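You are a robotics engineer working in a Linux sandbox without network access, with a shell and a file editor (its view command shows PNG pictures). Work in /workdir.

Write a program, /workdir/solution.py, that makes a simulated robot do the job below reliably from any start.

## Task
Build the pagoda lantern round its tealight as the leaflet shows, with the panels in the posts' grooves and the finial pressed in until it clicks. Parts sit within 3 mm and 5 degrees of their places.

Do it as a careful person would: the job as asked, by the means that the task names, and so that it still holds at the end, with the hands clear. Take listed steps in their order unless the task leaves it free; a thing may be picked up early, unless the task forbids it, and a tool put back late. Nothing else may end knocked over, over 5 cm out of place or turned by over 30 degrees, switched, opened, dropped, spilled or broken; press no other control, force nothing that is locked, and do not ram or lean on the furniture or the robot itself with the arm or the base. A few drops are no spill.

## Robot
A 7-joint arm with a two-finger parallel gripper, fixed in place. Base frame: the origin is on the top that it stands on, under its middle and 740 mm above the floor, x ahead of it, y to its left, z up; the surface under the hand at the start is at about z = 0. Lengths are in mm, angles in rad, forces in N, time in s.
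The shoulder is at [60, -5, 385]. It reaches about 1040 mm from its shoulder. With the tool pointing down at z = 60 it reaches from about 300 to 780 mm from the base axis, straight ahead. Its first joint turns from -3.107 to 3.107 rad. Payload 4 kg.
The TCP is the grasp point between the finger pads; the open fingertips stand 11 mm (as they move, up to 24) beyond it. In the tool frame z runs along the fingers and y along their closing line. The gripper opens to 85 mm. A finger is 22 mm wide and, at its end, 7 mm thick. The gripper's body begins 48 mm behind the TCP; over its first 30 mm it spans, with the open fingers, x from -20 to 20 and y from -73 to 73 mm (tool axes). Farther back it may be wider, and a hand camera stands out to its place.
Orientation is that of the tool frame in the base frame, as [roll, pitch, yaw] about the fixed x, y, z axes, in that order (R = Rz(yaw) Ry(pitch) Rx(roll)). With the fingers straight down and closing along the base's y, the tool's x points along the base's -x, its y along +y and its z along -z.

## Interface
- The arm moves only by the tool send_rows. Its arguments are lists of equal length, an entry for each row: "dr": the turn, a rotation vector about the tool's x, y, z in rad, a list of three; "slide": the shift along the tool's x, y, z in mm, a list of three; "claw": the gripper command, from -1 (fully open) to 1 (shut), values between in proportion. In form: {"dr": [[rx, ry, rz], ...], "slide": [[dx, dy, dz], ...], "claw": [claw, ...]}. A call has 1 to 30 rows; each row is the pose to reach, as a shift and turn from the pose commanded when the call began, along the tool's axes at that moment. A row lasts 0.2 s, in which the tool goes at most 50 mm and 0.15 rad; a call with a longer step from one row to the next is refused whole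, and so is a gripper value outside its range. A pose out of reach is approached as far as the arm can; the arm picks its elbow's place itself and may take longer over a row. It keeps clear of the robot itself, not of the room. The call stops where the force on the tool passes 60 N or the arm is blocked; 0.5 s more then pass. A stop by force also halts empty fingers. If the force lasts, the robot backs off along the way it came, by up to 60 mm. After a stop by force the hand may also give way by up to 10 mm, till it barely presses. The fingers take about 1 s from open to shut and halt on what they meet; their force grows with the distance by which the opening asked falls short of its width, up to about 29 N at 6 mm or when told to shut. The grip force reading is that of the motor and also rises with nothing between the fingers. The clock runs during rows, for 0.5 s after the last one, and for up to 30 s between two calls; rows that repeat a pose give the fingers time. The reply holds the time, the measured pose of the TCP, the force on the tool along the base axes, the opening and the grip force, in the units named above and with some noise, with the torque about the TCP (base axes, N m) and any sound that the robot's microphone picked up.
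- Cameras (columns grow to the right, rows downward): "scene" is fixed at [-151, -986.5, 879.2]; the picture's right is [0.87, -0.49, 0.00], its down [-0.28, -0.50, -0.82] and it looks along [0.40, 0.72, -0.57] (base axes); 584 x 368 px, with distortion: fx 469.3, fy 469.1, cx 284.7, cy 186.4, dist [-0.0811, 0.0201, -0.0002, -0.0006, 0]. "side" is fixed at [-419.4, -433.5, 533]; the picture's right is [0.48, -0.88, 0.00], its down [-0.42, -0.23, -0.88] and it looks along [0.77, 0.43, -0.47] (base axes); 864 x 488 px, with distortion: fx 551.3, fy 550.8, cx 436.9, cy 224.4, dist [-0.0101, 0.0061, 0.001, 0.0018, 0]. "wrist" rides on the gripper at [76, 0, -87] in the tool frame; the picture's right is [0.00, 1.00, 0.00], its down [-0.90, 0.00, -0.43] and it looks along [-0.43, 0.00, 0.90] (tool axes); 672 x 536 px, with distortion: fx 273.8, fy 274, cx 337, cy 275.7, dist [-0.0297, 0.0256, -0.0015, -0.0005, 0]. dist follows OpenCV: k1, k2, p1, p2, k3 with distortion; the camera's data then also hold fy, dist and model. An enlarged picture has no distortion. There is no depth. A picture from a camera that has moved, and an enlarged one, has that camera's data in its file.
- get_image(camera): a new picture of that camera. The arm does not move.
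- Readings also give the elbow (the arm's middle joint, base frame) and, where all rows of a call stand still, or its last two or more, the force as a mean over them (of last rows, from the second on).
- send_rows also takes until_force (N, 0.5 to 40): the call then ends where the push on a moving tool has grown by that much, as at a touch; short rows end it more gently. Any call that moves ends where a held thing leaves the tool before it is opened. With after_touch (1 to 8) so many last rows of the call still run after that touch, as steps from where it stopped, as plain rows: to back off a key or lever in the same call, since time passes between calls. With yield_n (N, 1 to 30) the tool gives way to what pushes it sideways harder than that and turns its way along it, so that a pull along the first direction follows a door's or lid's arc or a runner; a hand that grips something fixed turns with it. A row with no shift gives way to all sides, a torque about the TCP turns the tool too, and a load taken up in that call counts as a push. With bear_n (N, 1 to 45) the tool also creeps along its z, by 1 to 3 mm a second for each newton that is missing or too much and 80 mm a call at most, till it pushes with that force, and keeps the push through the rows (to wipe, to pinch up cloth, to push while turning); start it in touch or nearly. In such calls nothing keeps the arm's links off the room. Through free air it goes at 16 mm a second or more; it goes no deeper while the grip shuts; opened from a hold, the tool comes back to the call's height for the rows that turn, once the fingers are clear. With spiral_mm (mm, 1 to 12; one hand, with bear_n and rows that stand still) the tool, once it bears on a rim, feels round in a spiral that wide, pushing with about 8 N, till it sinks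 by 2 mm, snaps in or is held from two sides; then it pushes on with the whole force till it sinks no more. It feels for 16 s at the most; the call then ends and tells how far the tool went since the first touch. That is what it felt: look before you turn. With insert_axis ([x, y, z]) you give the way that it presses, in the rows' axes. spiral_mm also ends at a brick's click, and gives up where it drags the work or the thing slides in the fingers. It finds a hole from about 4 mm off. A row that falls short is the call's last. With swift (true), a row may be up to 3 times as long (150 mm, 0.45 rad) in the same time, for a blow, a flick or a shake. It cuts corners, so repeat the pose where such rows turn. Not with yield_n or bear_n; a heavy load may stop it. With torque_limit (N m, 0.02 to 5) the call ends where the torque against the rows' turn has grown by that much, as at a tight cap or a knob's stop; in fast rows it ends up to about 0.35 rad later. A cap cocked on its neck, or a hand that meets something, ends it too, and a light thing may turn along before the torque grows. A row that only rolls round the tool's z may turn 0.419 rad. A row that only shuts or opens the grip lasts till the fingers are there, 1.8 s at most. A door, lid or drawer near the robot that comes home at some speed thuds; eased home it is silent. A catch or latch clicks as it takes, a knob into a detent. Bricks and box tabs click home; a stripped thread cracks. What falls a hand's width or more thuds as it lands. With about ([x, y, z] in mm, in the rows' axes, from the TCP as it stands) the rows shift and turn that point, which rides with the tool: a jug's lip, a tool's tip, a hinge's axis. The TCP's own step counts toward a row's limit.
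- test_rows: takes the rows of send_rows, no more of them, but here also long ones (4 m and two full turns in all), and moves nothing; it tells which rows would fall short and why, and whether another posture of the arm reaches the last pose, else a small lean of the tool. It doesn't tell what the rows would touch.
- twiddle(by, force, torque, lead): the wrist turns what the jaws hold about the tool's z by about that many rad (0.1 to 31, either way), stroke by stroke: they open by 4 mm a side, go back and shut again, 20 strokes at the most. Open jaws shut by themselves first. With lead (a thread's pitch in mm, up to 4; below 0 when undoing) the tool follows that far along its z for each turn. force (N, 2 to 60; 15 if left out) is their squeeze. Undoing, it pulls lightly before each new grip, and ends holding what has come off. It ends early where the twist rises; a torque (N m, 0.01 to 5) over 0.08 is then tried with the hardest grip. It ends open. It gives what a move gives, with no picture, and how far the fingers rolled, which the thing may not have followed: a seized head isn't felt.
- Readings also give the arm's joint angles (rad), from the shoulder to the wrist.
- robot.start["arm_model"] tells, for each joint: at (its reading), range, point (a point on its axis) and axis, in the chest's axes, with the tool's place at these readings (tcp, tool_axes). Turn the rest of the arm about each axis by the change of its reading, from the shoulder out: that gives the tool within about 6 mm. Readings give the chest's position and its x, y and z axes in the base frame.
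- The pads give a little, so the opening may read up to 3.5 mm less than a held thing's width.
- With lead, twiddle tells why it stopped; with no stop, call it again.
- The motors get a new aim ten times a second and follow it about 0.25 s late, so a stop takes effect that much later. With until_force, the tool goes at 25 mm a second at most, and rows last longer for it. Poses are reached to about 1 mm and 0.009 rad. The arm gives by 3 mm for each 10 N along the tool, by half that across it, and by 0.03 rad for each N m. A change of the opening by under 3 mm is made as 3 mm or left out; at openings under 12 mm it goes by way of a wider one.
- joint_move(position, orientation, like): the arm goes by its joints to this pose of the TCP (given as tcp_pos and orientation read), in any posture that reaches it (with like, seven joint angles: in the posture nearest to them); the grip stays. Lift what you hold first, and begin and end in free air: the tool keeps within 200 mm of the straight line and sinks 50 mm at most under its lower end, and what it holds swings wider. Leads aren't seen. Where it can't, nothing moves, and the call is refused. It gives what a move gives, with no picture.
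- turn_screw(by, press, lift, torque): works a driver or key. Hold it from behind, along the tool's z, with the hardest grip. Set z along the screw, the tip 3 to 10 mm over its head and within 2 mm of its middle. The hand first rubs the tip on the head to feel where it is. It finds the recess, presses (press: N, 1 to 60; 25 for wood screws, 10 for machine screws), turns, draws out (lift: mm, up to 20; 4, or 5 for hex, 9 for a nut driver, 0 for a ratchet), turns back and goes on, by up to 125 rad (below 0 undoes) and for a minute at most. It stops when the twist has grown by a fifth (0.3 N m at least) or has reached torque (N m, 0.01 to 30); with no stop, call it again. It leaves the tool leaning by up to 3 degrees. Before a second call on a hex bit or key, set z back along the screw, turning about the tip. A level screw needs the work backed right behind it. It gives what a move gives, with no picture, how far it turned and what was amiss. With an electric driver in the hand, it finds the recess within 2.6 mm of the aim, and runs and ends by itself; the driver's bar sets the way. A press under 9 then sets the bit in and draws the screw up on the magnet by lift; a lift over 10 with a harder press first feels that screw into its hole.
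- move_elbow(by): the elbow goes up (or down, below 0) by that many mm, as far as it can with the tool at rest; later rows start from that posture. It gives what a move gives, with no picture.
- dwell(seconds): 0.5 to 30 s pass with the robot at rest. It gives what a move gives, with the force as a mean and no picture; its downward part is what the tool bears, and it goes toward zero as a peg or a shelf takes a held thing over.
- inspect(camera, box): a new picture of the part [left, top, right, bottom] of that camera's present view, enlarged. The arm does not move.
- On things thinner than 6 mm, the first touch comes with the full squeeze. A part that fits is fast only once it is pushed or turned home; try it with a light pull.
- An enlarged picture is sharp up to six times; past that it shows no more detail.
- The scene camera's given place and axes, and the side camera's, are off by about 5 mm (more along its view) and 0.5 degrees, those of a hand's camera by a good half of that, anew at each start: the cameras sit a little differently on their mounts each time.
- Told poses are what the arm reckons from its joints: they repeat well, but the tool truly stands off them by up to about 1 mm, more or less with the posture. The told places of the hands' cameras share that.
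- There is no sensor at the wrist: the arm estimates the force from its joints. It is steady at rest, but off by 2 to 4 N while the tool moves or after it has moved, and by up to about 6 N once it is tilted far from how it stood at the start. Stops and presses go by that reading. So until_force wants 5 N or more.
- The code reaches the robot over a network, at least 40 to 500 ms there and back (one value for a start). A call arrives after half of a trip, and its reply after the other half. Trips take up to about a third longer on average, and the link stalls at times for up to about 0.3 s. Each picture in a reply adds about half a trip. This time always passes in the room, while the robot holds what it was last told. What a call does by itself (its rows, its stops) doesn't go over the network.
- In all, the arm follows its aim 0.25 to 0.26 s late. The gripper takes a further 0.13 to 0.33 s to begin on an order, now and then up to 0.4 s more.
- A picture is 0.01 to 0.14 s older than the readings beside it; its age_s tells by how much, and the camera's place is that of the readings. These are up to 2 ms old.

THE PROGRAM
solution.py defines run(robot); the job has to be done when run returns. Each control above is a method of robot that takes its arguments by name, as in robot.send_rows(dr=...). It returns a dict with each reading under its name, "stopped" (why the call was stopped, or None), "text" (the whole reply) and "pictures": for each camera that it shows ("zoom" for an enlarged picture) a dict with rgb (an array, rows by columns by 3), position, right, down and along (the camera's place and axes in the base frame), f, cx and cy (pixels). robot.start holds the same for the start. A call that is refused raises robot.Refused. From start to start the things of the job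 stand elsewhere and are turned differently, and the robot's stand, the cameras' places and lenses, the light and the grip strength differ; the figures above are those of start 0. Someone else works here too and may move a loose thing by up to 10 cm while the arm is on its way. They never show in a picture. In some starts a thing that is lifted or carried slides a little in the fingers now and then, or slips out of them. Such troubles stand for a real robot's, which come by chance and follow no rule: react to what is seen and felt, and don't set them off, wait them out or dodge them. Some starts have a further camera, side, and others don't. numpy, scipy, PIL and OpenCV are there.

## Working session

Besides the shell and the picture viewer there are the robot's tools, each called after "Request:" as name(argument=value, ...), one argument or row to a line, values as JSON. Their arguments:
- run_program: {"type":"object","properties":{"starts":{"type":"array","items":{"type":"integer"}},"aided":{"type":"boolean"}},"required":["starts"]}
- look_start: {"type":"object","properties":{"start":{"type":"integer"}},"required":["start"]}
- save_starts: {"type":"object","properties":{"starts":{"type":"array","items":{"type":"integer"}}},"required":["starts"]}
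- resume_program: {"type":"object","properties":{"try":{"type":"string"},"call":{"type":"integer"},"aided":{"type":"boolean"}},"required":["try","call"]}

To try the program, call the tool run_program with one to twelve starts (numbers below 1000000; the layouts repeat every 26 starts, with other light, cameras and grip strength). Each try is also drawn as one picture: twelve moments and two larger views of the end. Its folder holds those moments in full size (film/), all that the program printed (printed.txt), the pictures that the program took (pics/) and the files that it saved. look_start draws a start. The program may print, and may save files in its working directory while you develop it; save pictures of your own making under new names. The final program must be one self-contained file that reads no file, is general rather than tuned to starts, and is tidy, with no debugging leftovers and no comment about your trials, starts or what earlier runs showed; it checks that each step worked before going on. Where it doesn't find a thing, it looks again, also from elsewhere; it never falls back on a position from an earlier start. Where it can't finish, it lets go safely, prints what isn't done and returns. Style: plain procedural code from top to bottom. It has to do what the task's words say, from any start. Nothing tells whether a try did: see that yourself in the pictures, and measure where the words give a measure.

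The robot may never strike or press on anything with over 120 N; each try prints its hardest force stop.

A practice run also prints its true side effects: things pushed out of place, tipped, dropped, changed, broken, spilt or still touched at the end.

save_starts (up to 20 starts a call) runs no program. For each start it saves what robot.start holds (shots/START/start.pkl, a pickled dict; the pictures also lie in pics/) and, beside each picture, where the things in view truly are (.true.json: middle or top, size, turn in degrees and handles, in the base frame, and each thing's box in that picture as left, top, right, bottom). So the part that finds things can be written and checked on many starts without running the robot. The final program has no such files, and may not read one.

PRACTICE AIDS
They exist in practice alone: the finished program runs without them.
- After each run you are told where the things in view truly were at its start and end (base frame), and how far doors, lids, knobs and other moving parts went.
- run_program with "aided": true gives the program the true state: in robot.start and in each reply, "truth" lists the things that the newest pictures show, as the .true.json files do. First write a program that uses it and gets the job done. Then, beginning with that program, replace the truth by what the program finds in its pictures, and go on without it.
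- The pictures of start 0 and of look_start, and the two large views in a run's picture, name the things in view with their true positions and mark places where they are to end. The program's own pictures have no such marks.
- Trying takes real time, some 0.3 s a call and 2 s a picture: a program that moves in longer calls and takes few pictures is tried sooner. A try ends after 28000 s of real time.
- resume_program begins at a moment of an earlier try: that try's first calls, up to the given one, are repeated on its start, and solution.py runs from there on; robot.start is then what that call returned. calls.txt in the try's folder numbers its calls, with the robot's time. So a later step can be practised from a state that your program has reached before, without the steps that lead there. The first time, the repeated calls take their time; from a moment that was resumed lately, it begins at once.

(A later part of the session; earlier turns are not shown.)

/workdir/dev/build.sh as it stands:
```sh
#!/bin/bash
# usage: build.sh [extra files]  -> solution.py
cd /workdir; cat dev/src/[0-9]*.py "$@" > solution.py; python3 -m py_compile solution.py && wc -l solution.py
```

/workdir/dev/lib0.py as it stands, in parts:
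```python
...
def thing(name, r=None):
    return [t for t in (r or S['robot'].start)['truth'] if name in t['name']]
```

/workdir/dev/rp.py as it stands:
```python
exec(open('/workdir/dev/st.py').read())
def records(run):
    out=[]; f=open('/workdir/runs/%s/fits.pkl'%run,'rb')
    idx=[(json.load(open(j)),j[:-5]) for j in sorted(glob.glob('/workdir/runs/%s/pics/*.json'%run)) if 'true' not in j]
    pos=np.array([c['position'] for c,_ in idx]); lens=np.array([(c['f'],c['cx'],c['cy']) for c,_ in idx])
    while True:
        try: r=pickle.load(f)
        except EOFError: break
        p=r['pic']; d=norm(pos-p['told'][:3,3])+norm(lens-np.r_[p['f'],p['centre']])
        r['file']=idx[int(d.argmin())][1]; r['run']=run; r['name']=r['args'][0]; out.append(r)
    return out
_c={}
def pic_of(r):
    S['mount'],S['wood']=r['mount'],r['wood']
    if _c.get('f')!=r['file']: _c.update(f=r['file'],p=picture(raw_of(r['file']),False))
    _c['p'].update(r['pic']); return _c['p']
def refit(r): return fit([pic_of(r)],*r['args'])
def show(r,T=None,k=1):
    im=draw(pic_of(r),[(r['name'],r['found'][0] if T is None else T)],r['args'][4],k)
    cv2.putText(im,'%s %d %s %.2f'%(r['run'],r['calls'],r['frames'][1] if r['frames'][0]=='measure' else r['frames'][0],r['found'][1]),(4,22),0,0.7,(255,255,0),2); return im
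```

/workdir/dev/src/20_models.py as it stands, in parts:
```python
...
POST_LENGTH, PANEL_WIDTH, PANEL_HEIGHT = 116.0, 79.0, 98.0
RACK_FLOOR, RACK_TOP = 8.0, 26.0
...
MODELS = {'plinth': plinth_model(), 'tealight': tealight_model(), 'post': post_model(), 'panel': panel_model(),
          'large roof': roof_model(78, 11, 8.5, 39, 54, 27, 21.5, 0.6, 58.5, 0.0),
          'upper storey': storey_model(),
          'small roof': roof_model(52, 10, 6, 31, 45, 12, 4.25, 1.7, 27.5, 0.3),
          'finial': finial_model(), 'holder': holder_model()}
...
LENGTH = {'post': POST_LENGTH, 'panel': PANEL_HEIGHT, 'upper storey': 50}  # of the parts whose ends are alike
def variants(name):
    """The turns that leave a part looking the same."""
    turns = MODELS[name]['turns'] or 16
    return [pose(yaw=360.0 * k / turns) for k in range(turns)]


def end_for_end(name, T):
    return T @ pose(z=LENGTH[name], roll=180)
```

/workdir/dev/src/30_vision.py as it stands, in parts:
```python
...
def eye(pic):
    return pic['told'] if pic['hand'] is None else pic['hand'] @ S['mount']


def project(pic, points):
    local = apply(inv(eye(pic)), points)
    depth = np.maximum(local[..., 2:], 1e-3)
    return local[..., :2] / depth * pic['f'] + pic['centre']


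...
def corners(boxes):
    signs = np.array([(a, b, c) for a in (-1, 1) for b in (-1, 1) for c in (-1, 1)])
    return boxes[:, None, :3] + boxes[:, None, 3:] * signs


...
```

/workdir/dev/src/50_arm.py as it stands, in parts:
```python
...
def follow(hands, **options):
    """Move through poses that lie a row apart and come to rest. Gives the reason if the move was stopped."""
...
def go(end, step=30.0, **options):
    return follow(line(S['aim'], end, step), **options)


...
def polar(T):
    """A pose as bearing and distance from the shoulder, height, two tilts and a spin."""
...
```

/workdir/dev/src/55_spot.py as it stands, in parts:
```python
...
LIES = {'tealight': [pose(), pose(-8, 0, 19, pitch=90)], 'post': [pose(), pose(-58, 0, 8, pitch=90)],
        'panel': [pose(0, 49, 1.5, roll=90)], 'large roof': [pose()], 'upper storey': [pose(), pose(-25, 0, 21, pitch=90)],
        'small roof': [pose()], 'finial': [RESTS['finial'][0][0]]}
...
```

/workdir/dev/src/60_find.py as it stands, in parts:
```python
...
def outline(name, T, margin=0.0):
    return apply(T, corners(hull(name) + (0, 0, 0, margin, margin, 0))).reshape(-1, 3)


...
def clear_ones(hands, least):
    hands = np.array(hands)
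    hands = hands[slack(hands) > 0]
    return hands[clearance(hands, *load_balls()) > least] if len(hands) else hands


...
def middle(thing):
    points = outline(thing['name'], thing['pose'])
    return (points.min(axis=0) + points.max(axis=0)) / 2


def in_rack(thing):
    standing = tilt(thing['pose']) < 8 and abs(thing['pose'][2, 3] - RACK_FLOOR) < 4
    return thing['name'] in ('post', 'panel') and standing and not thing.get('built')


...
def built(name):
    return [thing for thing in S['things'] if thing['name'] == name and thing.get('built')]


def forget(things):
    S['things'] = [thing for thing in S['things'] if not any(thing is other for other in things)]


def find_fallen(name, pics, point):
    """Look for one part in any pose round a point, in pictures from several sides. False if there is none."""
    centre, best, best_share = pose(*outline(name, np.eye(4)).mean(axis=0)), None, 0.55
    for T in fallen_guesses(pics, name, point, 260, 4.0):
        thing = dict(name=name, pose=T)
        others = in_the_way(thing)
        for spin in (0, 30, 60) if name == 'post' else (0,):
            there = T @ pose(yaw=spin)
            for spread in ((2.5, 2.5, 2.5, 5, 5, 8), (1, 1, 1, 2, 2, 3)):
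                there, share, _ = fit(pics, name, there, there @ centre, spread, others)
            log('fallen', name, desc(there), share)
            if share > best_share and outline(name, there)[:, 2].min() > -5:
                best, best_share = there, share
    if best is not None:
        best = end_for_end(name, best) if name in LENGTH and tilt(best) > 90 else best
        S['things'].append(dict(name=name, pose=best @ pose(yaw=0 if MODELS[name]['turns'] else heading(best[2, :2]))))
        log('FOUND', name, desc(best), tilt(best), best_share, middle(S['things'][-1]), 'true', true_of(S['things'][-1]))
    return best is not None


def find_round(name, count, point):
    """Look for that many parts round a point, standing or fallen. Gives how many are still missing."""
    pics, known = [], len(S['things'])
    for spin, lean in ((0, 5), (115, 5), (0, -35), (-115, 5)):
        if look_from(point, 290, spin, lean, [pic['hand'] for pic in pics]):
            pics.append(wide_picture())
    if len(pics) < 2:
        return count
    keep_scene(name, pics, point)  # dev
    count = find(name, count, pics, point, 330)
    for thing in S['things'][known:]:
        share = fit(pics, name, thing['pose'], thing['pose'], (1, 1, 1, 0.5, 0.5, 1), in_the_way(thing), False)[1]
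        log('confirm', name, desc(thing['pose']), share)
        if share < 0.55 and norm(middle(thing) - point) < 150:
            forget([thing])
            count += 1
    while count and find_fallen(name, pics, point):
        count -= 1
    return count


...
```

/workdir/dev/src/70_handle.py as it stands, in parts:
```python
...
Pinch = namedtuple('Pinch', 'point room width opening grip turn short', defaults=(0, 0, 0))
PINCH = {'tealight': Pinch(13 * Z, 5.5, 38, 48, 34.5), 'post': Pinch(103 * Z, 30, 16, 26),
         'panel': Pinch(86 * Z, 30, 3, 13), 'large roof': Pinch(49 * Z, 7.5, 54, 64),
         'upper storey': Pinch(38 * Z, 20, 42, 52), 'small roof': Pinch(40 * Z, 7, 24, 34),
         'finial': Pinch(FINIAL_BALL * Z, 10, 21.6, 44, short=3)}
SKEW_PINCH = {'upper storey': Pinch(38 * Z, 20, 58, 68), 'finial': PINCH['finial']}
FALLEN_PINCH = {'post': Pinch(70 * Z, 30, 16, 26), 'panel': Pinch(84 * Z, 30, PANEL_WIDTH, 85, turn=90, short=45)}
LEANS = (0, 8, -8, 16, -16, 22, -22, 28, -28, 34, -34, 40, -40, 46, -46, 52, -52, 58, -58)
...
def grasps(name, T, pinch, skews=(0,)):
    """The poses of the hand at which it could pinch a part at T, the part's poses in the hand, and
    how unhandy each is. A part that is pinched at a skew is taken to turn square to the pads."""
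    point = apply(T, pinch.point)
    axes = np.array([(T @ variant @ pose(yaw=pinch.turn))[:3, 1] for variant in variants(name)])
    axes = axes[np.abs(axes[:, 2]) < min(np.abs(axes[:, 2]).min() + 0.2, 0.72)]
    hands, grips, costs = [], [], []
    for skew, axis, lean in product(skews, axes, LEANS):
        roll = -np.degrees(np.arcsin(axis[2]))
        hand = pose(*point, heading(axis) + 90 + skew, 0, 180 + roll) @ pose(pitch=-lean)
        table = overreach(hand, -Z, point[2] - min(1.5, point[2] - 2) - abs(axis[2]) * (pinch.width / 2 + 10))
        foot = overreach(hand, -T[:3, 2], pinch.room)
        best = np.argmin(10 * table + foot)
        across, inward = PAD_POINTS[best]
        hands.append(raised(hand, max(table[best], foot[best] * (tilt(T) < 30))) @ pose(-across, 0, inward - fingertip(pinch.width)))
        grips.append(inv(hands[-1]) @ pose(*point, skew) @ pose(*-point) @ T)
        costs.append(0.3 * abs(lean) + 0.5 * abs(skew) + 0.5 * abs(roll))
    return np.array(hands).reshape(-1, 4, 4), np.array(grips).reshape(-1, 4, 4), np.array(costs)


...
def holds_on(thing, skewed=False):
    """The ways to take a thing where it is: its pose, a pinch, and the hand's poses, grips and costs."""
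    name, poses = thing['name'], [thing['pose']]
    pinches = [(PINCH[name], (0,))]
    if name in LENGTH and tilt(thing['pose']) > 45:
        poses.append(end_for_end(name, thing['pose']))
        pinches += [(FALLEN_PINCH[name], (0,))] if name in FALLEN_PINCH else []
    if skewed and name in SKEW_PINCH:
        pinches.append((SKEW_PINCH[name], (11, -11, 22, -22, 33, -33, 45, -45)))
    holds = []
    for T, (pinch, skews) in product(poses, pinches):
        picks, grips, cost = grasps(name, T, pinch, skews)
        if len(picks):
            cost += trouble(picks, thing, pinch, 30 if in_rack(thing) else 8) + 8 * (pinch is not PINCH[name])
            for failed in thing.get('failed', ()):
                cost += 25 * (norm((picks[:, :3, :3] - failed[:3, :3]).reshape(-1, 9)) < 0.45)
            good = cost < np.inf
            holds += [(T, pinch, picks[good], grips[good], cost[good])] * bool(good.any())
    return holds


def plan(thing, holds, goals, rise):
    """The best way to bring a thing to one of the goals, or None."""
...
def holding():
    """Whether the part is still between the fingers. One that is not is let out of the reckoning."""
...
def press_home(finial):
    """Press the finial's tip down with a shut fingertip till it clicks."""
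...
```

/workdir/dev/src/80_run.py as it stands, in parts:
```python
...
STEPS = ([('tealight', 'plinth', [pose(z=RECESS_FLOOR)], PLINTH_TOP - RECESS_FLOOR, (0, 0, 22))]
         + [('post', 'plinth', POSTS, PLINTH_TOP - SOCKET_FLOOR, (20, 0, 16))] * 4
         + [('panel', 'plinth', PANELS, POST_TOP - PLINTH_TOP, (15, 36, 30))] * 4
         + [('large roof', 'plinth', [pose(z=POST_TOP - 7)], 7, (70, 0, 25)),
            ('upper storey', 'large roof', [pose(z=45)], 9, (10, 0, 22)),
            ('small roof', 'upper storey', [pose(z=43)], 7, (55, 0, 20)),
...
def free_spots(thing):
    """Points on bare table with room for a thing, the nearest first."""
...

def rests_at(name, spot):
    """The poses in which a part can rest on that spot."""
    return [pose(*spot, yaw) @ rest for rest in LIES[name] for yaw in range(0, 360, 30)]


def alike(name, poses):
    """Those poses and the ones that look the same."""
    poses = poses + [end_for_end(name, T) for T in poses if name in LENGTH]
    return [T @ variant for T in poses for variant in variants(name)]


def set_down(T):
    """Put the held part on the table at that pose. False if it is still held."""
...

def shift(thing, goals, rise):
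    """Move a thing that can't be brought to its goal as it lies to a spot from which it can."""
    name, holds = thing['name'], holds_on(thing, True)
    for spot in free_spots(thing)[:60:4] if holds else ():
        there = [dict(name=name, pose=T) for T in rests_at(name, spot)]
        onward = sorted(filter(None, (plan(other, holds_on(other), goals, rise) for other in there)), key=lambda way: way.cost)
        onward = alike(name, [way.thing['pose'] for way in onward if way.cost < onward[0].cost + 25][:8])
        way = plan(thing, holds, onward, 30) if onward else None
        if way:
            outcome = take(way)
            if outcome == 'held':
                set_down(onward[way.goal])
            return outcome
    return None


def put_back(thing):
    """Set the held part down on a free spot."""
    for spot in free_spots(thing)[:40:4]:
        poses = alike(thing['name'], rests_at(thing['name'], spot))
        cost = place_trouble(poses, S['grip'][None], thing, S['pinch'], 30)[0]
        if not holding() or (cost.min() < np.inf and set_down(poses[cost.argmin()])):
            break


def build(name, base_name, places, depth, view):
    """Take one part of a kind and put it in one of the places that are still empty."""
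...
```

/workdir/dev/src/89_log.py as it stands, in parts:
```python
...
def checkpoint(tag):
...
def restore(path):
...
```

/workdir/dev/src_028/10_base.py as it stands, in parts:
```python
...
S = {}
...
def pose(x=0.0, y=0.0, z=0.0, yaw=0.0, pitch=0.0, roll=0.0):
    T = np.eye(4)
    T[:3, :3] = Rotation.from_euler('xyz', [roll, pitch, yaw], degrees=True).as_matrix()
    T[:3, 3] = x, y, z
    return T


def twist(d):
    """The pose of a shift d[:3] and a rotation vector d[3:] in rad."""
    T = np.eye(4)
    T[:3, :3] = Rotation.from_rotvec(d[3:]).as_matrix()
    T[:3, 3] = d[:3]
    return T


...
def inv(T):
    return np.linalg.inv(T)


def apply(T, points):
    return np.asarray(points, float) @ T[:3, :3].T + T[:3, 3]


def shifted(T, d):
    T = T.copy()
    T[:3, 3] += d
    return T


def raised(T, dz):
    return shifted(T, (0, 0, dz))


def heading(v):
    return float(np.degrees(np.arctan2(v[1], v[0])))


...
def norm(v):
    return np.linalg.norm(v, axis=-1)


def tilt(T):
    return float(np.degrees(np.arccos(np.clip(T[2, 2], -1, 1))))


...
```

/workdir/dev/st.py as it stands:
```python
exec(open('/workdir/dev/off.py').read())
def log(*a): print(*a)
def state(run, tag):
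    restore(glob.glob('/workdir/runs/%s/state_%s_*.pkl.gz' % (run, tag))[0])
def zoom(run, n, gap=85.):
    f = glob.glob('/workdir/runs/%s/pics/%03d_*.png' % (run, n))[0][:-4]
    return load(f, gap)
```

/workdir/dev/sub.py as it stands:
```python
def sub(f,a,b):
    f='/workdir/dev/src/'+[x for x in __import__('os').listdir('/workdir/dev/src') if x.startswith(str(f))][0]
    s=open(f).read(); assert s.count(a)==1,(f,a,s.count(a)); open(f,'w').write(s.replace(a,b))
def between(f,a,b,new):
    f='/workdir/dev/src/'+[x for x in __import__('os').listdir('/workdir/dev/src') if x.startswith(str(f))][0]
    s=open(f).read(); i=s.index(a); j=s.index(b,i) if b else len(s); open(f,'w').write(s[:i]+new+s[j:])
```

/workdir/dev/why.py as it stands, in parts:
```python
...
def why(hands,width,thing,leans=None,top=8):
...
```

```bash
cd /workdir && cat dev/why.py | head -30; cat > dev/t17.py <<'E'
exec(open('/workdir/dev/why.py').read())
import time,re,sys
real_log=lambda *a: print(*[np.round(v,1) if isinstance(v,(float,np.ndarray)) else v for v in a])
log=lambda *a:None
def goals_for(name):
    step=[s for s in STEPS if s[0]==name][0]; P=built('plinth')[0]['pose']
    z={'upper storey':117,'small roof':162,'finial':205}.get(name,0)
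    return [P@pose(z=z)@l@v for l in step[2] for v in variants(name)], step[3]+step[4][2]
for run in ('031_start0','031_start13'):
    scenes=sorted(int(re.findall(r'_(\d+)\.pkl',f)[0]) for f in glob.glob('runs/%s/state_scene_*'%run))
    for l in open('runs/%s/log.txt'%run):
        m=re.match(r'\[(\d+) .*?\] FOUND (.*?) \[(.*?)\]',l)
        if not m: continue
        n=max(s for s in scenes if s<=int(m[1])); name=m[2]; d=np.array(m[3].split(),float)
        restore('runs/%s/state_scene_%d.pkl.gz'%(run,n)); S.pop('scene')
        T=pose(*d[:3],d[5],d[4],d[3]); th=dict(name=name,pose=T@pose(yaw=0 if MODELS[name]['turns'] else heading(T[2,:2]))); S['things'].append(th)
        goals,rise=goals_for(name); t=time.time()
        way=plan(th,holds_on(th),goals,rise); how='direct'
        if not way:
            WAY=None
            def take(w):
                global WAY; WAY=w; return 'x'
            shift(th,goals,rise); way=WAY; how='shift'
        real_log(run,n,name,'tilt',tilt(T),middle(th),how,[len(h[2]) for h in holds_on(th,True)],*((way.cost,polar(way.pick).round(),way.pinch.width) if way else ['NONE']),time.time()-t)
E
python3 dev/t17.py
```

```text
exec(open('/workdir/dev/rp.py').read())
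def last_state(run):
    fs=sorted(glob.glob('/workdir/runs/%s/state_*'%run),key=lambda f:int(f.split('_')[-1].split('.')[0])); restore(fs[-1]); return fs[-1]
def why(hands,width,thing,leans=None,top=8):
    balls=hand_balls(PINCH[thing["name"]].opening); rows=[]
    stages=[hands,backed(hands,25),backed(hands,50),pose(z=30)@hands]
    reach=np.min([slack(s) for s in stages],axis=0)
    fing=np.min([clearance(s,balls[:FINGER_BALLS],(thing,)) for s in stages],axis=0)
    body=np.min([clearance(s,balls[FINGER_BALLS:],(thing,)) for s in stages],axis=0)
    D=S['distance']; S['distance']=D*0+200
    body2=np.min([clearance(s,balls[FINGER_BALLS:],(thing,)) for s in stages],axis=0); S['distance']=D
    for i in np.argsort(-np.minimum(np.minimum(reach,body2),10))[:top]:
        print(polar(hands[i]).round(),None if leans is None else leans[i],'reach %.0f fingers %.1f body %.1f nomap %.1f'%(reach[i],fing[i],body[i],body2[i]))
def hmap(k=4,box=None):
    F=S['distance']==0
    H=F.shape[2]-np.argmax(F[:,:,::-1],axis=2); H[~F.any(axis=2)]=0
    im=cv2.applyColorMap((H*8).astype(np.uint8),cv2.COLORMAP_JET)[:,:,::-1].copy(); im[S['walls']<0]//=3
    for t in S['things']:
        c=np.rint((middle(t)[:2]-MAP_CORNER[:2])/CELL).astype(int); im[c[0],c[1]]=255
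    im[46,90]=(255,0,255)
    return cv2.resize(im[::-1,::-1],None,fx=k,fy=k,interpolation=0)
031_start0 162 post tilt 41.5 [661.2 232.3  74.2] shift [] NONE 0.1
031_start0 217 post tilt 43.9 [758.3 288.1  46.3] shift [] NONE 0.1
031_start0 250 panel tilt 89.9 [650.7 332.2  35.1] shift [] NONE 0.1
031_start0 289 panel tilt 82.8 [841.3 339.4  14. ] shift [] NONE 0.1
031_start13 126 tealight tilt 138.6 [ 503.3 -224.5   17.9] shift [29] NONE 178.0
031_start13 167 post tilt 88.9 [592.1 151.7  34.6] shift [] NONE 0.5
031_start13 235 post tilt 89.8 [716.2 297.1   7.2] shift [8, 4, 2] 71.0 [  25.  734.   28.    6.  -15. -160.] 16 8.3
031_start13 275 post tilt 89.7 [725.4 183.6   7.1] shift [] NONE 0.3
031_start13 315 panel tilt 89.6 [591.8 294.4  28.7] shift [] NONE 0.2
031_start13 377 panel tilt 19.5 [694.  139.4  63. ] shift [] NONE 0.1
031_start13 443 upper storey tilt 89.5 [ -13.2 -385.7   21.2] direct [14, 35, 10, 87] 45.3 [-103.  387.   32.    7.   -3.   70.] 42 0.4
```

```bash
cd /workdir && cat > dev/t18.py <<'E'
exec(open('/workdir/dev/why.py').read())
import time,re,sys
log=lambda *a:None
def cases():
  for run in ('031_start0','031_start13'):
    scenes=sorted(int(re.findall(r'_(\d+)\.pkl',f)[0]) for f in glob.glob('runs/%s/state_scene_*'%run))
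    for l in open('runs/%s/log.txt'%run):
        m=re.match(r'\[(\d+) .*?\] FOUND (.*?) \[(.*?)\]',l)
        if not m: continue
        n=max(s for s in scenes if s<=int(m[1])); name=m[2]; d=np.array(m[3].split(),float)
        restore('runs/%s/state_scene_%d.pkl.gz'%(run,n)); S.pop('scene')
        T=pose(*d[:3],d[5],d[4],d[3]); th=dict(name=name,pose=T@pose(yaw=0 if MODELS[name]['turns'] else heading(T[2,:2]))); S['things'].append(th)
        yield run,n,th
if __name__=='__main__':
  for run,n,th in cases():
    name=th['name']
    if name not in('post','panel'): continue
    print('==',run,n,name,round(tilt(th['pose'])),middle(th).round())
    hs=[grasps(name,T,p)[0] for T in (th['pose'],end_for_end(name,th['pose'])) for p in (PINCH[name],FALLEN_PINCH[name])]
    hs=np.concatenate(hs); hs=hs[hs[:,2,2]<0]
    why(hs,0,th,top=3)
E
python3 dev/t18.py
```

```text
== 031_start0 162 post 42 [661. 232.  74.]
[ 23. 627. 121.   0.  -0. -56.] None reach 65 fingers -3.2 body 27.4 nomap 27.4
[ 23. 628. 121.   7.   4. -56.] None reach 65 fingers -2.3 body 22.5 nomap 22.5
[ 23. 626. 121.  -6.  -5. -56.] None reach 65 fingers -4.2 body 25.8 nomap 25.8
== 031_start0 217 post 44 [758. 288.  46.]
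[ 23. 750.  49. -26. -11. -67.] None reach 19 fingers -5.1 body -5.1 nomap -5.1
[ 21. 767.  91. -14.  -7. 116.] None reach -7 fingers 2.7 body -4.1 nomap -4.1
[ 21. 767.  91. -14.  -7. -64.] None reach -7 fingers 2.7 body -6.4 nomap -4.1
== 031_start0 250 panel 90 [651. 332.  35.]
[ 29. 645.  37. -13.  13.  15.] None reach -1 fingers -12.5 body -6.6 nomap -6.6
[ 29. 644.  37. -11.   5.  16.] None reach 48 fingers -12.5 body -6.8 nomap -6.8
[ 29. 644.  37.  -9.  -3.  16.] None reach 65 fingers -12.4 body -7.5 nomap -7.5
== 031_start0 289 panel 83 [841. 339.  14.]
[ 23. 887.  27. -14. -39.  -4.] None reach 18 fingers 1.8 body 3.8 nomap 25.0
[ 23. 886.  27. -14. -45.  -4.] None reach 11 fingers 2.2 body 6.6 nomap 14.2
[ 23. 884.  27. -14. -51.  -3.] None reach 10 fingers 2.7 body 4.3 nomap 4.3
== 031_start13 167 post 89 [592. 152.  35.]
[  12.  528.   47.    6.   -5. -120.] None reach 26 fingers -4.1 body 18.5 nomap 18.5
[  12.  527.   47.   13.   -9. -120.] None reach 22 fingers -4.8 body 12.8 nomap 26.3
[  11.  526.   46.   24.  -15. -120.] None reach 31 fingers -5.2 body 4.0 nomap 24.6
== 031_start13 235 post 90 [716. 297.   7.]
[ 25. 763.  29.   8. -20.  19.] None reach 40 fingers 6.8 body 11.6 nomap 13.2
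[ 26. 764.  28.   6. -15.  19.] None reach 39 fingers 6.5 body 14.9 nomap 19.7
[ 25. 734.  27.   4.  -7.  20.] None reach 31 fingers 6.2 body 11.3 nomap 15.3
== 031_start13 275 post 90 [725. 184.   7.]
[ 15. 675.  28.  -6.   6.  27.] None reach 13 fingers -19.3 body -42.7 nomap 10.9
[ 16. 701.  27.  -2.  -1.  26.] None reach 31 fingers -20.0 body -43.0 nomap 11.4
[ 16. 705.  28.   2.  -8.  26.] None reach 63 fingers -20.0 body -40.0 nomap 10.9
== 031_start13 315 panel 90 [592. 294.  29.]
[ 32. 600.  31. -16.  -3. -79.] None reach 55 fingers -16.1 body 13.5 nomap 13.5
[ 32. 600.  31. -16.  -3. 101.] None reach 55 fingers -16.1 body 13.5 nomap 13.5
[ 32. 600.  31. -27.  -5. 101.] None reach 64 fingers -15.9 body 10.2 nomap 10.2
== 031_start13 377 panel 19 [694. 139.  63.]
[ 13. 655. 111.  -8.  -4.  26.] None reach 65 fingers -4.0 body -36.0 nomap 13.8
[ 14. 657. 111. -12.   3.  26.] None reach 43 fingers -4.0 body -36.0 nomap 18.8
[ 13. 654. 111.  -5. -11.  27.] None reach 49 fingers -3.9 body -25.3 nomap 8.8
```

```bash
cd /workdir && cat > dev/t19.py <<'E'
exec(open('/workdir/dev/why.py').read())
ims=[]
for run,n in (('031_start0',162),('031_start0',250),('031_start13',167),('031_start13',315)):
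    restore('runs/%s/state_scene_%d.pkl.gz'%(run,n)); name,pics,point,truth=S['scene']
    p=pics[0]; uv=project(p,point+20*Z).astype(int); im=p['rgb'].copy()
    for T,b in S['racks']:
        c=apply(T,corners(b))[0][[1,3,7,5]]; cv2.polylines(im,[np.rint(project(p,c)).astype(np.int32)],True,(0,255,0),1)
    im=np.pad(im,((200,200),(200,200),(0,0)))[uv[1]+200-150:uv[1]+200+150,uv[0]+200-190:uv[0]+200+190]
    ims.append(cv2.resize(im,None,fx=1.5,fy=1.5))
cv2.imwrite('out/a.png',np.vstack([np.hstack(ims[:2]),np.hstack(ims[2:])])[:,:,::-1])
print([ (t['name'],t['size']) for t in truth])
E
python3 dev/t19.py
```

```text
[('lantern plinth', [136.0, 136.0, 24.0]), ('battery tealight', [38.0, 38.0, 33.0]), ('grooved post', [16.0, 16.0, 116.0]), ('fretwork panel', [79.0, 3.0, 98.0]), ('grooved post', [16.0, 16.0, 116.0]), ('fretwork panel', [79.0, 3.0, 98.0]), ('grooved post', [16.0, 16.0, 116.0]), ('fretwork panel', [79.0, 3.0, 98.0]), ('grooved post', [16.0, 16.0, 116.0]), ('fretwork panel', [79.0, 3.0, 98.0]), ('large roof', [156.0, 156.0, 54.0]), ('upper storey', [42.0, 42.0, 50.0]), ('small roof', [104.0, 104.0, 45.0]), ('brass finial', [22.0, 22.0, 48.0]), ('leaflet', [420.0, 193.0, 265.0])]
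```

View /workdir/out/a.png

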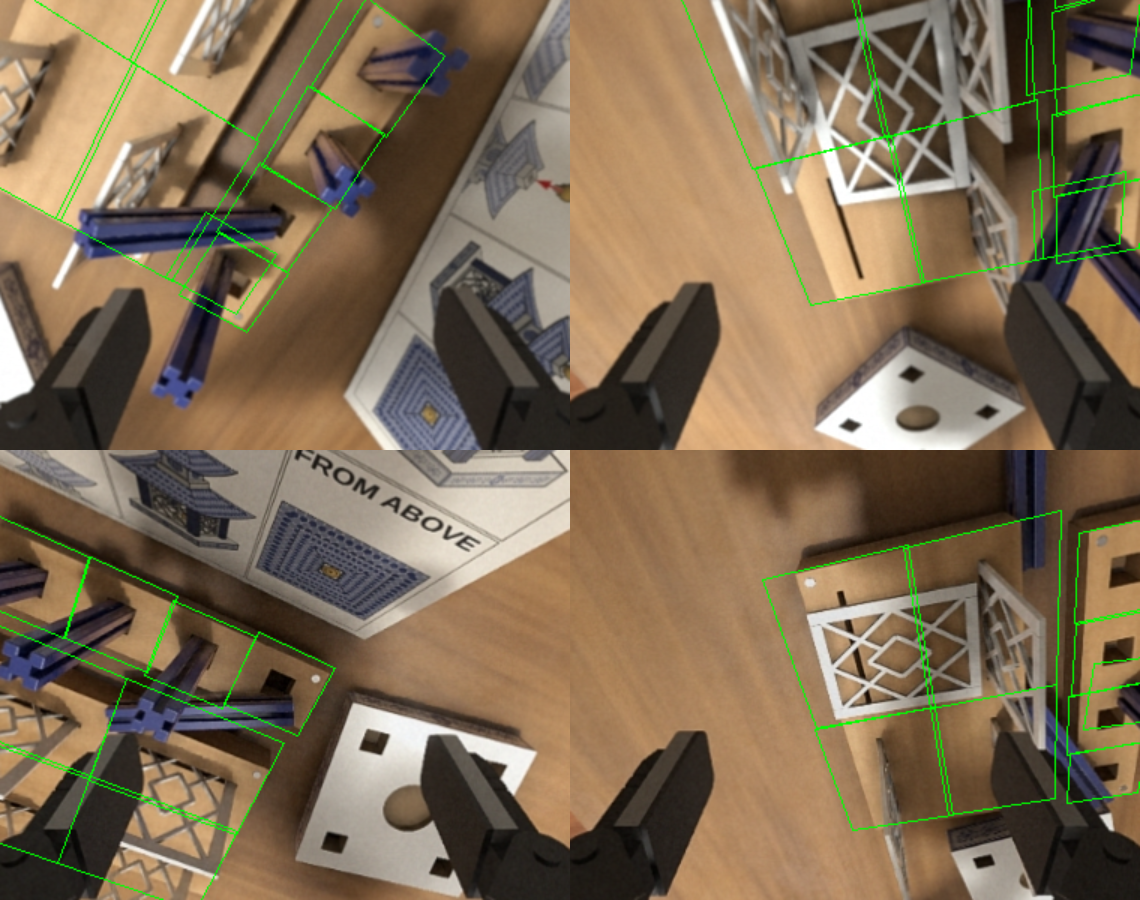

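```bash
cd /workdir && python3 - <<'E'
exec(open('dev/sub.py').read())
sub(70,"""FALLEN_PINCH = {'post': Pinch(70 * Z, 30, 16, 26), 'panel': Pinch(84 * Z, 30, PANEL_WIDTH, 85, turn=90, short=45)}""",
"""FALLEN_PINCH = {'post': [Pinch(z * Z, 30, 16, 26) for z in (110, 86, 70)],
                'panel': [Pinch(z * Z, 30, PANEL_WIDTH, 85, turn=90, short=129 - z) for z in (84, 66)]}""")
sub(70,"""    point = apply(T, pinch.point)
    axes =""","""    point = apply(T, pinch.point)
    height = point[2] - RACK_TOP * (outline(name, T)[:, 2].min() > RACK_TOP - 6)
    axes =""")
sub(70,"point[2] - min(1.5, point[2] - 2) - abs","height - min(1.5, height - 2) - abs")
sub(70,"""    if name in LENGTH and tilt(thing['pose']) > 45:
        poses.append(end_for_end(name, thing['pose']))
        pinches += [(FALLEN_PINCH[name], (0,))] if name in FALLEN_PINCH else []
""","""    if name in LENGTH and tilt(thing['pose']) > 45:
        poses.append(end_for_end(name, thing['pose']))
    if tilt(thing['pose']) > 15:
        pinches += [(pinch, (0,)) for pinch in FALLEN_PINCH.get(name, ())]
""")
sub(60,"best, best_share = pose(*outline(name, np.eye(4)).mean(axis=0)), None, 0.55","best, best_share = pose(*outline(name, np.eye(4)).mean(axis=0)), None, 0.6")
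sub(60,"if share < 0.55 and norm(middle(thing) - point) < 150:","if share < (0.5 if in_rack(thing) else 0.65) and norm(middle(thing) - point) < 150:")
E
dev/build.sh; head -5 dev/rp.py
cat > dev/t17.py <<'E'
__name__='x'
exec(open('/workdir/dev/t18.py').read())
real_log=lambda *a: print(*[np.round(v,1) if isinstance(v,(float,np.ndarray)) else v for v in a])
def goals_for(name):
    step=[s for s in STEPS if s[0]==name][0]; P=built('plinth')[0]['pose']
    z={'upper storey':117,'small roof':162,'finial':205}.get(name,0)
    return [P@pose(z=z)@l@v for l in step[2] for v in variants(name)], step[3]+step[4][2]
for run,n,th in cases():
    name=th['name']; T=th['pose']
    if name not in sys.argv[1:]: continue
    forget([t for t in S['things'] if t is not th and t['name'] in ((name,'post') if name=='panel' else (name,))])
    goals,rise=goals_for(name); t=time.time()
    way=plan(th,holds_on(th),goals,rise); how='direct'
    if not way:
        WAY=None
        def take(w):
            global WAY; WAY=w; return 'x'
        shift(th,goals,rise); way=WAY; how='shift'
    real_log(run,n,name,'tilt',tilt(T),middle(th),how,[len(h[2]) for h in holds_on(th,True)],*((way.cost,polar(way.pick).round(),way.pinch.width,way.pinch.point[2]) if way else ['NONE']),time.time()-t)
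E
python3 dev/t17.py post panel
```

```text
2027 solution.py
exec(open('/workdir/dev/st.py').read())
def records(run):
    out=[]; f=open('/workdir/runs/%s/fits.pkl'%run,'rb')
    idx=[(json.load(open(j)),j[:-5]) for j in sorted(glob.glob('/workdir/runs/%s/pics/*.json'%run)) if 'true' not in j]
    pos=np.array([c['position'] for c,_ in idx]); lens=np.array([(c['f'],c['cx'],c['cy']) for c,_ in idx])
031_start0 162 post tilt 41.5 [661.2 232.3  74.2] direct [11, 8] 25.0 [ 22. 634. 108.   0.  -0. -55.] 16 86.0 0.3
031_start0 217 post tilt 43.9 [758.3 288.1  46.3] direct [11, 11, 7, 7] 40.6 [ 21. 766.  91. -20. -10. 116.] 16 103.0 0.3
031_start0 250 panel tilt 89.9 [650.7 332.2  35.1] direct [8, 9, 9, 9] 49.0 [ 29. 650.  50.  -7. -10.  17.] 79.0 84.0 0.2
031_start0 289 panel tilt 82.8 [841.3 339.4  14. ] direct [9] 40.2 [ 24. 836.  27. -14. -33.  -5.] 79.0 66.0 0.2
031_start13 167 post tilt 88.9 [592.1 151.7  34.6] direct [4, 14, 16, 12, 8] 39.9 [ 12. 528.  55.  18. -12.  60.] 16 103.0 0.7
031_start13 235 post tilt 89.8 [716.2 297.1   7.2] shift [8, 6, 6, 4, 2] 67.9 [  25.  747.   29.    8.  -20. -161.] 16 86.0 11.0
031_start13 275 post tilt 89.7 [725.4 183.6   7.1] shift [] NONE 0.6
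031_start13 315 panel tilt 89.6 [591.8 294.4  28.7] direct [26, 26, 30, 28] 40.3 [ 30. 604.  44. -39.  -9. -77.] 79.0 66.0 0.4
031_start13 377 panel tilt 19.5 [694.  139.4  63. ] shift [] NONE 0.2
```

```bash
cd /workdir && cat > dev/t20.py <<'E'
__name__='x'
exec(open('/workdir/dev/t18.py').read())
for run,n,th in cases():
    if th['name']=='tealight': break
P=built('plinth')[0]['pose']; goals=[P@pose(z=18)@v for v in variants('tealight')]
print(P[:3,3], 'up', th['pose'][:3,2], 'y', th['pose'][:3,1])
spot=free_spots(th)[0]; print(spot)
for T in rests_at('tealight',spot)[12::2]:
    o=dict(name='tealight',pose=T); t=time.time(); h=holds_on(o); w=plan(o,h,goals,28)
    print(heading(T[:3,2]).__round__(),[len(x[2]) for x in h], None if not w else (round(w.cost),polar(w.pick).round()),round(time.time()-t,2))
h=holds_on(th,True)[0]
print(np.array([polar(p).round() for p in h[2]])[:30:3])
print((inv(h[3])[:,:3,1]).round(2)[:30:3])
E
python3 dev/t20.py
```

```text
[465.55  43.96  -0.25] up [ 0.48  0.45 -0.75] y [ 0.68 -0.73 -0.  ]
[ 520. -220.    0.]
0 [15] (38, array([-25., 529.,  31., -12.,  25.,  25.])) 0.08
60 [] None 0.04
120 [] None 0.04
180 [] None 0.05
-120 [] None 0.06
-60 [] None 0.04
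[[ -27.  498.   27.   -0.   -0.   70.]
 [ -26.  499.   27.  -15.    6.   69.]
 [ -27.  496.   27.   21.   -7.   70.]
 [ -25.  503.   28.  -32.   13.   68.]
 [ -28.  494.   25.   43.  -15.   71.]
 [ -27.  498.   27.    0.    0. -110.]
 [ -27.  497.   27.   15.   -5. -110.]
 [ -26.  500.   27.  -21.    8. -111.]
 [ -27.  495.   27.   32.  -11. -109.]
 [ -28.  494.   25.   43.  -15. -109.]]
[[-0.  1. -0.]
 [-0.  1. -0.]
 [ 0.  1. -0.]
 [ 0.  1. -0.]
 [-0.  1. -0.]
 [-0. -1. -0.]
 [-0. -1. -0.]
 [-0. -1. -0.]
 [-0. -1. -0.]
 [-0. -1. -0.]]
```

```bash
cd /workdir && cat > dev/t20.py <<'E'
__name__='x'
exec(open('/workdir/dev/t18.py').read())
for run,n,th in cases():
    if th['name']=='tealight': break
P=built('plinth')[0]['pose']; goals=[P@pose(z=18)@v for v in variants('tealight')]
holds=holds_on(th,True)
spot=free_spots(th)[24]; print(spot)
for T in rests_at('tealight',spot)[10::2]:
    o=dict(name='tealight',pose=T); t=time.time(); h=holds_on(o); w=plan(o,h,goals,28); w2=plan(th,holds,alike('tealight',[T]),30)
    print(round(tilt(T)),heading(T[:3,2]).__round__(),[len(x[2]) for x in h], None if not w else (round(w.cost),polar(w.pick).round()),None if not w2 else (round(w2.cost),polar(w2.pick).round()),round(time.time()-t,2))
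E
python3 dev/t20.py
```

```text
[ 600. -140.    0.]
0 0 [129] (9, array([-15., 556.,  32.,   0.,   8.,  -0.])) None 0.98
90 0 [8] None (25, array([-25., 502.,  30., -26.,  10.,  68.])) 0.05
90 60 [19] None (18, array([-25., 502.,  30., -26.,  10.,  68.])) 0.08
90 120 [20] (37, array([-13., 543.,  30., -25., -23., -47.])) (18, array([ -25.,  502.,   30.,  -26.,   10., -112.])) 0.12
90 180 [9] (42, array([-15., 537.,  30.,   9., -33.,  15.])) None 0.08
90 -120 [21] (33, array([-17., 552.,  30.,  33.,  -8.,  77.])) (27, array([-25., 503.,  28., -32.,  13.,  68.])) 0.15
90 -60 [21] (50, array([-16., 571.,  33.,  15.,  16., -44.])) (17, array([ -26.,  499.,   27.,   -7.,    3., -110.])) 0.1
```

```bash
cd /workdir && python3 - <<'E'
exec(open('dev/sub.py').read())
between(80,"def rests_at(","def alike(",'''def rests_at(spot, rests):
    """The poses in which a part lies on that spot in one of these ways."""
    return [pose(*spot, yaw) @ rest for rest in rests for yaw in range(0, 360, 30)]


''')
between(80,"def shift(","def put_back(",'''def shift(thing, goals, rise):
    """Move a thing that can't be brought to its goal as it lies to a spot from which it can."""
    name, holds, way = thing['name'], holds_on(thing, True), None
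    forget([thing])
    for spot, rest in product(free_spots(thing)[:60:4] if holds else (), LIES[name]):
        there = [dict(name=name, pose=T) for T in rests_at(spot, [rest])]
        onward = sorted(filter(None, (plan(other, holds_on(other), goals, rise) for other in there)), key=lambda way: way.cost)
        onward = alike(name, [way.thing['pose'] for way in onward if way.cost < onward[0].cost + 25][:8])
        way = plan(thing, holds, onward, 30) if onward else None
        if way:
            break
    S['things'].append(thing)
    outcome = take(way) if way else None
    if outcome == 'held':
        set_down(onward[way.goal])
    return outcome


''')
sub(80,"alike(thing['name'], rests_at(thing['name'], spot))","alike(thing['name'], rests_at(spot, LIES[thing['name']]))")
E
dev/build.sh; python3 dev/t17.py tealight
cat > dev/droptest.py <<'E'


plain_lift, DROPPED = lift, []
DROP = [('tealight', 0), ('post', 1), ('post', 3), ('panel', 1), ('panel', 3), ('upper storey', 0), ('finial', 0)]


def lift():
    plain_lift()
    name = S['held']['name']
    key = (name, len(built(name)))
    if key not in DROPPED and key in DROP and holding():
        DROPPED.append(key)
        rng = np.random.default_rng(len(DROPPED) + int(abs(S['hand'][0, 3])))
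        for _ in range(20):
            T = shifted(S['aim'], (*rng.uniform(-14, 14, 2), rng.uniform(30, 120))) @ twist(np.r_[0, 0, 0, rng.uniform(-0.12, 0.12, 3)])
            if len(clear_ones([T], 5)):
                go(raised(S['aim'], 25)); go(T)
                S['claw'] = -1.0
                follow([S['aim']] * 5)
                log('NOTE dropped', key)
                break


def finish(steps):
    for step in steps:
        checkpoint(len([t for t in S['things'] if t.get('built')]))  # dev
        if not build(*step):
            log('NOTE GAVE UP', step[0])
            if step[0] not in ('tealight', 'panel') or holding():
                return step[0] + ' not in place'
    return None if press_home(built('finial')[0]) else 'finial not heard to click'
E
dev/build.sh dev/droptest.py
```

```text
2029 solution.py
031_start13 126 tealight tilt 138.6 [ 503.3 -224.5   17.9] shift [29] 17.4 [ -26.  499.   27.   -7.    3. -110.] 38 13.0 16.1
2060 solution.py
```

Request:
run_program(
  starts=[1,4,7,13],
  aided=true,
)

```text
start 1: the program ran to its end; ended at 1479 s after 673 calls; force stops 0; side effects: none; picture: runs/032_start1/film.png
truly, at the start (base frame, mm): lantern plinth middle [183.0, 224.0, 12.0], turned -3.0 degrees; battery tealight middle [311.0, -95.0, 17.0], turned 92.0 degrees; grooved post middle [295.0, 551.0, 66.0], turned -90.0 degrees; fretwork panel middle [135.0, 536.0, 57.0], turned -90.0 degrees; grooved post middle [295.0, 497.0, 66.0], turned -90.0 degrees; fretwork panel middle [135.0, 424.0, 57.0], turned -90.0 degrees; grooved post middle [295.0, 443.0, 66.0], turned -90.0 degrees; fretwork panel middle [215.0, 536.0, 57.0], turned -90.0 degrees; grooved post middle [295.0, 389.0, 66.0], turned -90.0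 degrees; fretwork panel middle [215.0, 424.0, 57.0], turned -90.0 degrees; large roof middle [345.0, -306.0, 27.0], turned -178.0 degrees; upper storey middle [241.0, -97.0, 25.0], turned -57.0 degrees; small roof middle [73.0, -261.0, 23.0], turned -121.0 degrees; brass finial middle [251.0, 25.0, 10.0], turned -128.0 degrees
truly, at the end (base frame, mm): lantern plinth middle [183.0, 224.0, 12.0], turned -3.0 degrees; battery tealight middle [182.0, 225.0, 35.0], turned -65.0 degrees; grooved post middle [229.0, 266.0, 66.0], turned -93.0 degrees; fretwork panel middle [226.0, 222.0, 73.0], turned -93.0 degrees; grooved post middle [224.0, 178.0, 66.0], turned -93.0 degrees; fretwork panel middle [138.0, 227.0, 73.0], turned -93.0 degrees; grooved post middle [141.0, 271.0, 66.0], turned -93.0 degrees; fretwork panel middle [281.0, 542.0, 28.0], turned -126.0 degrees; grooved post middle [136.0, 183.0, 66.0], turned 178.0 degrees; fretwork panel middle [186.0, 268.0, 73.0], turned 176.0 degrees; large roof middle [182.0, 224.0, 144.0], turned -93.0 degrees; upper storey middle [182.0, 224.0, 187.0], turned 87.0 degrees; small roof middle [183.0, 223.0, 228.0], turned 87.0 degrees; brass finial middle [183.0, 223.0, 264.0], turned -172.0 degrees
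The lantern is built and the finial clicked.

start 4: the program ran to its end; ended at 1388 s after 591 calls; force stops 0; side effects: none; picture: runs/032_start4/film.png
truly, at the start (base frame, mm): lantern plinth middle [327.0, 166.0, 12.0], turned -65.0 degrees; battery tealight middle [521.0, 95.0, 17.0], turned -8.0 degrees; grooved post middle [345.0, 651.0, 66.0], turned -90.0 degrees; fretwork panel middle [185.0, 636.0, 57.0], turned -90.0 degrees; grooved post middle [345.0, 597.0, 66.0], turned -90.0 degrees; fretwork panel middle [185.0, 524.0, 57.0], turned -90.0 degrees; grooved post middle [345.0, 543.0, 66.0], turned -90.0 degrees; fretwork panel middle [265.0, 636.0, 57.0], turned -90.0 degrees; grooved post middle [345.0, 489.0, 66.0], turned -90.0 degrees; fretwork panel middle [265.0, 524.0, 57.0], turned -90.0 degrees; large roof middle [223.0, -38.0, 27.0], turned -97.0 degrees; upper storey middle [378.0, -273.0, 25.0], turned 156.0 degrees; small roof middle [172.0, -236.0, 23.0], turned -105.0 degrees; brass finial middle [410.0, -165.0, 10.0], turned -43.0 degrees; leaflet middle [486.0, 591.0, 133.0], turned -89.0 degrees
truly, at the end (base frame, mm): lantern plinth middle [327.0, 166.0, 12.0], turned -65.0 degrees; battery tealight middle [329.0, 162.0, 31.0], turned -147.0 degrees; grooved post middle [268.0, 188.0, 66.0], turned 115.0 degrees; fretwork panel middle [185.0, 636.0, 57.0], turned -90.0 degrees; grooved post middle [385.0, 145.0, 66.0], turned 115.0 degrees; fretwork panel middle [185.0, 524.0, 57.0], turned -90.0 degrees; grooved post middle [379.0, 492.0, 8.0], turned -178.0 degrees; fretwork panel middle [265.0, 636.0, 57.0], turned -90.0 degrees; grooved post middle [348.0, 225.0, 66.0], turned 115.0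 degrees; fretwork panel middle [265.0, 524.0, 57.0], turned -90.0 degrees; large roof middle [223.0, -38.0, 27.0], turned -97.0 degrees; upper storey middle [378.0, -273.0, 25.0], turned 156.0 degrees; small roof middle [172.0, -236.0, 23.0], turned -105.0 degrees; brass finial middle [410.0, -165.0, 10.0], turned -43.0 degrees
Not done: post not in place

start 7: the program ran to its end; ended at 1439 s after 597 calls; force stops 0; side effects: none; picture: runs/032_start7/film.png
truly, at the start (base frame, mm): lantern plinth middle [320.0, 136.0, 12.0], turned -164.0 degrees; battery tealight middle [537.0, -82.0, 17.0], turned 12.0 degrees; grooved post middle [345.0, 451.0, 66.0], turned -90.0 degrees; fretwork panel middle [185.0, 436.0, 57.0], turned -90.0 degrees; grooved post middle [345.0, 397.0, 66.0], turned -90.0 degrees; fretwork panel middle [185.0, 324.0, 57.0], turned -90.0 degrees; grooved post middle [345.0, 343.0, 66.0], turned -90.0 degrees; fretwork panel middle [265.0, 436.0, 57.0], turned -90.0 degrees; grooved post middle [345.0, 289.0, 66.0], turned -90.0 degrees; fretwork panel middle [265.0, 324.0, 57.0], turned -90.0 degrees; large roof middle [138.0, -227.0, 27.0], turned -53.0 degrees; upper storey middle [329.0, -170.0, 25.0], turned 64.0 degrees; small roof middle [414.0, -445.0, 23.0], turned -105.0 degrees; brass finial middle [432.0, -93.0, 10.0], turned 16.0 degrees; leaflet middle [551.0, 366.0, 133.0], turned -92.0 degrees
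truly, at the end (base frame, mm): lantern plinth middle [320.0, 136.0, 12.0], turned -164.0 degrees; battery tealight middle [554.0, -97.0, 19.0], turned -120.0 degrees; grooved post middle [375.0, 106.0, 66.0], turned -164.0 degrees; fretwork panel middle [333.0, 93.0, 73.0], turned -164.0 degrees; grooved post middle [265.0, 165.0, 66.0], turned -164.0 degrees; fretwork panel middle [309.0, 178.0, 73.0], turned -163.0 degrees; grooved post middle [290.0, 81.0, 66.0], turned -164.0 degrees; fretwork panel middle [363.0, 148.0, 73.0], turned -74.0 degrees; grooved post middle [351.0, 191.0, 66.0], turned -74.0 degrees; fretwork panel middle [294.0, 226.0, 40.0], turned -162.0 degrees; large roof middle [320.0, 136.0, 144.0], turned 16.0 degrees; upper storey middle [322.0, -219.0, 21.0], turned -113.0 degrees; small roof middle [414.0, -445.0, 23.0], turned -105.0 degrees; brass finial middle [432.0, -93.0, 10.0], turned 16.0 degrees; leaflet middle [551.0, 366.0, 133.0], turned -92.0 degrees
Not done: upper storey not in place

start 13: the program ran to its end; ended at 921 s after 360 calls; force stops 0; side effects: none; picture: runs/032_start13/film.png
truly, at the start (base frame, mm): lantern plinth middle [466.0, 44.0, 12.0], turned 54.0 degrees; battery tealight middle [507.0, -180.0, 17.0], turned -105.0 degrees; grooved post middle [704.0, 216.0, 66.0], turned -135.0 degrees; fretwork panel middle [581.0, 319.0, 57.0], turned -135.0 degrees; grooved post middle [666.0, 178.0, 66.0], turned -135.0 degrees; fretwork panel middle [501.0, 240.0, 57.0], turned -135.0 degrees; grooved post middle [628.0, 140.0, 66.0], turned -135.0 degrees; fretwork panel middle [637.0, 262.0, 57.0], turned -135.0 degrees; grooved post middle [590.0, 102.0, 66.0], turned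 -135.0 degrees; fretwork panel middle [558.0, 183.0, 57.0], turned -135.0 degrees; large roof middle [280.0, -105.0, 27.0], turned 132.0 degrees; upper storey middle [82.0, -401.0, 25.0], turned -32.0 degrees; small roof middle [-4.0, -288.0, 23.0], turned -173.0 degrees; brass finial middle [319.0, -271.0, 10.0], turned -152.0 degrees
truly, at the end (base frame, mm): lantern plinth middle [466.0, 44.0, 12.0], turned 54.0 degrees; battery tealight middle [466.0, 46.0, 35.0], turned 88.0 degrees; grooved post middle [456.0, 106.0, 66.0], turned 144.0 degrees; fretwork panel middle [581.0, 319.0, 57.0], turned -135.0 degrees; grooved post middle [476.0, -17.0, 66.0], turned 54.0 degrees; fretwork panel middle [501.0, 240.0, 57.0], turned -135.0 degrees; grooved post middle [645.0, 190.0, 35.0], turned -15.0 degrees; fretwork panel middle [637.0, 262.0, 57.0], turned -135.0 degrees; grooved post middle [527.0, 54.0, 66.0], turned 54.0 degrees; fretwork panel middle [558.0, 183.0, 57.0], turned -135.0 degrees; large roof middle [280.0, -105.0, 27.0], turned 132.0 degrees; upper storey middle [82.0, -401.0, 25.0], turned -32.0 degrees; small roof middle [-4.0, -288.0, 23.0], turned -173.0 degrees; brass finial middle [319.0, -271.0, 10.0], turned -152.0 degrees
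Not done: post not in place
```

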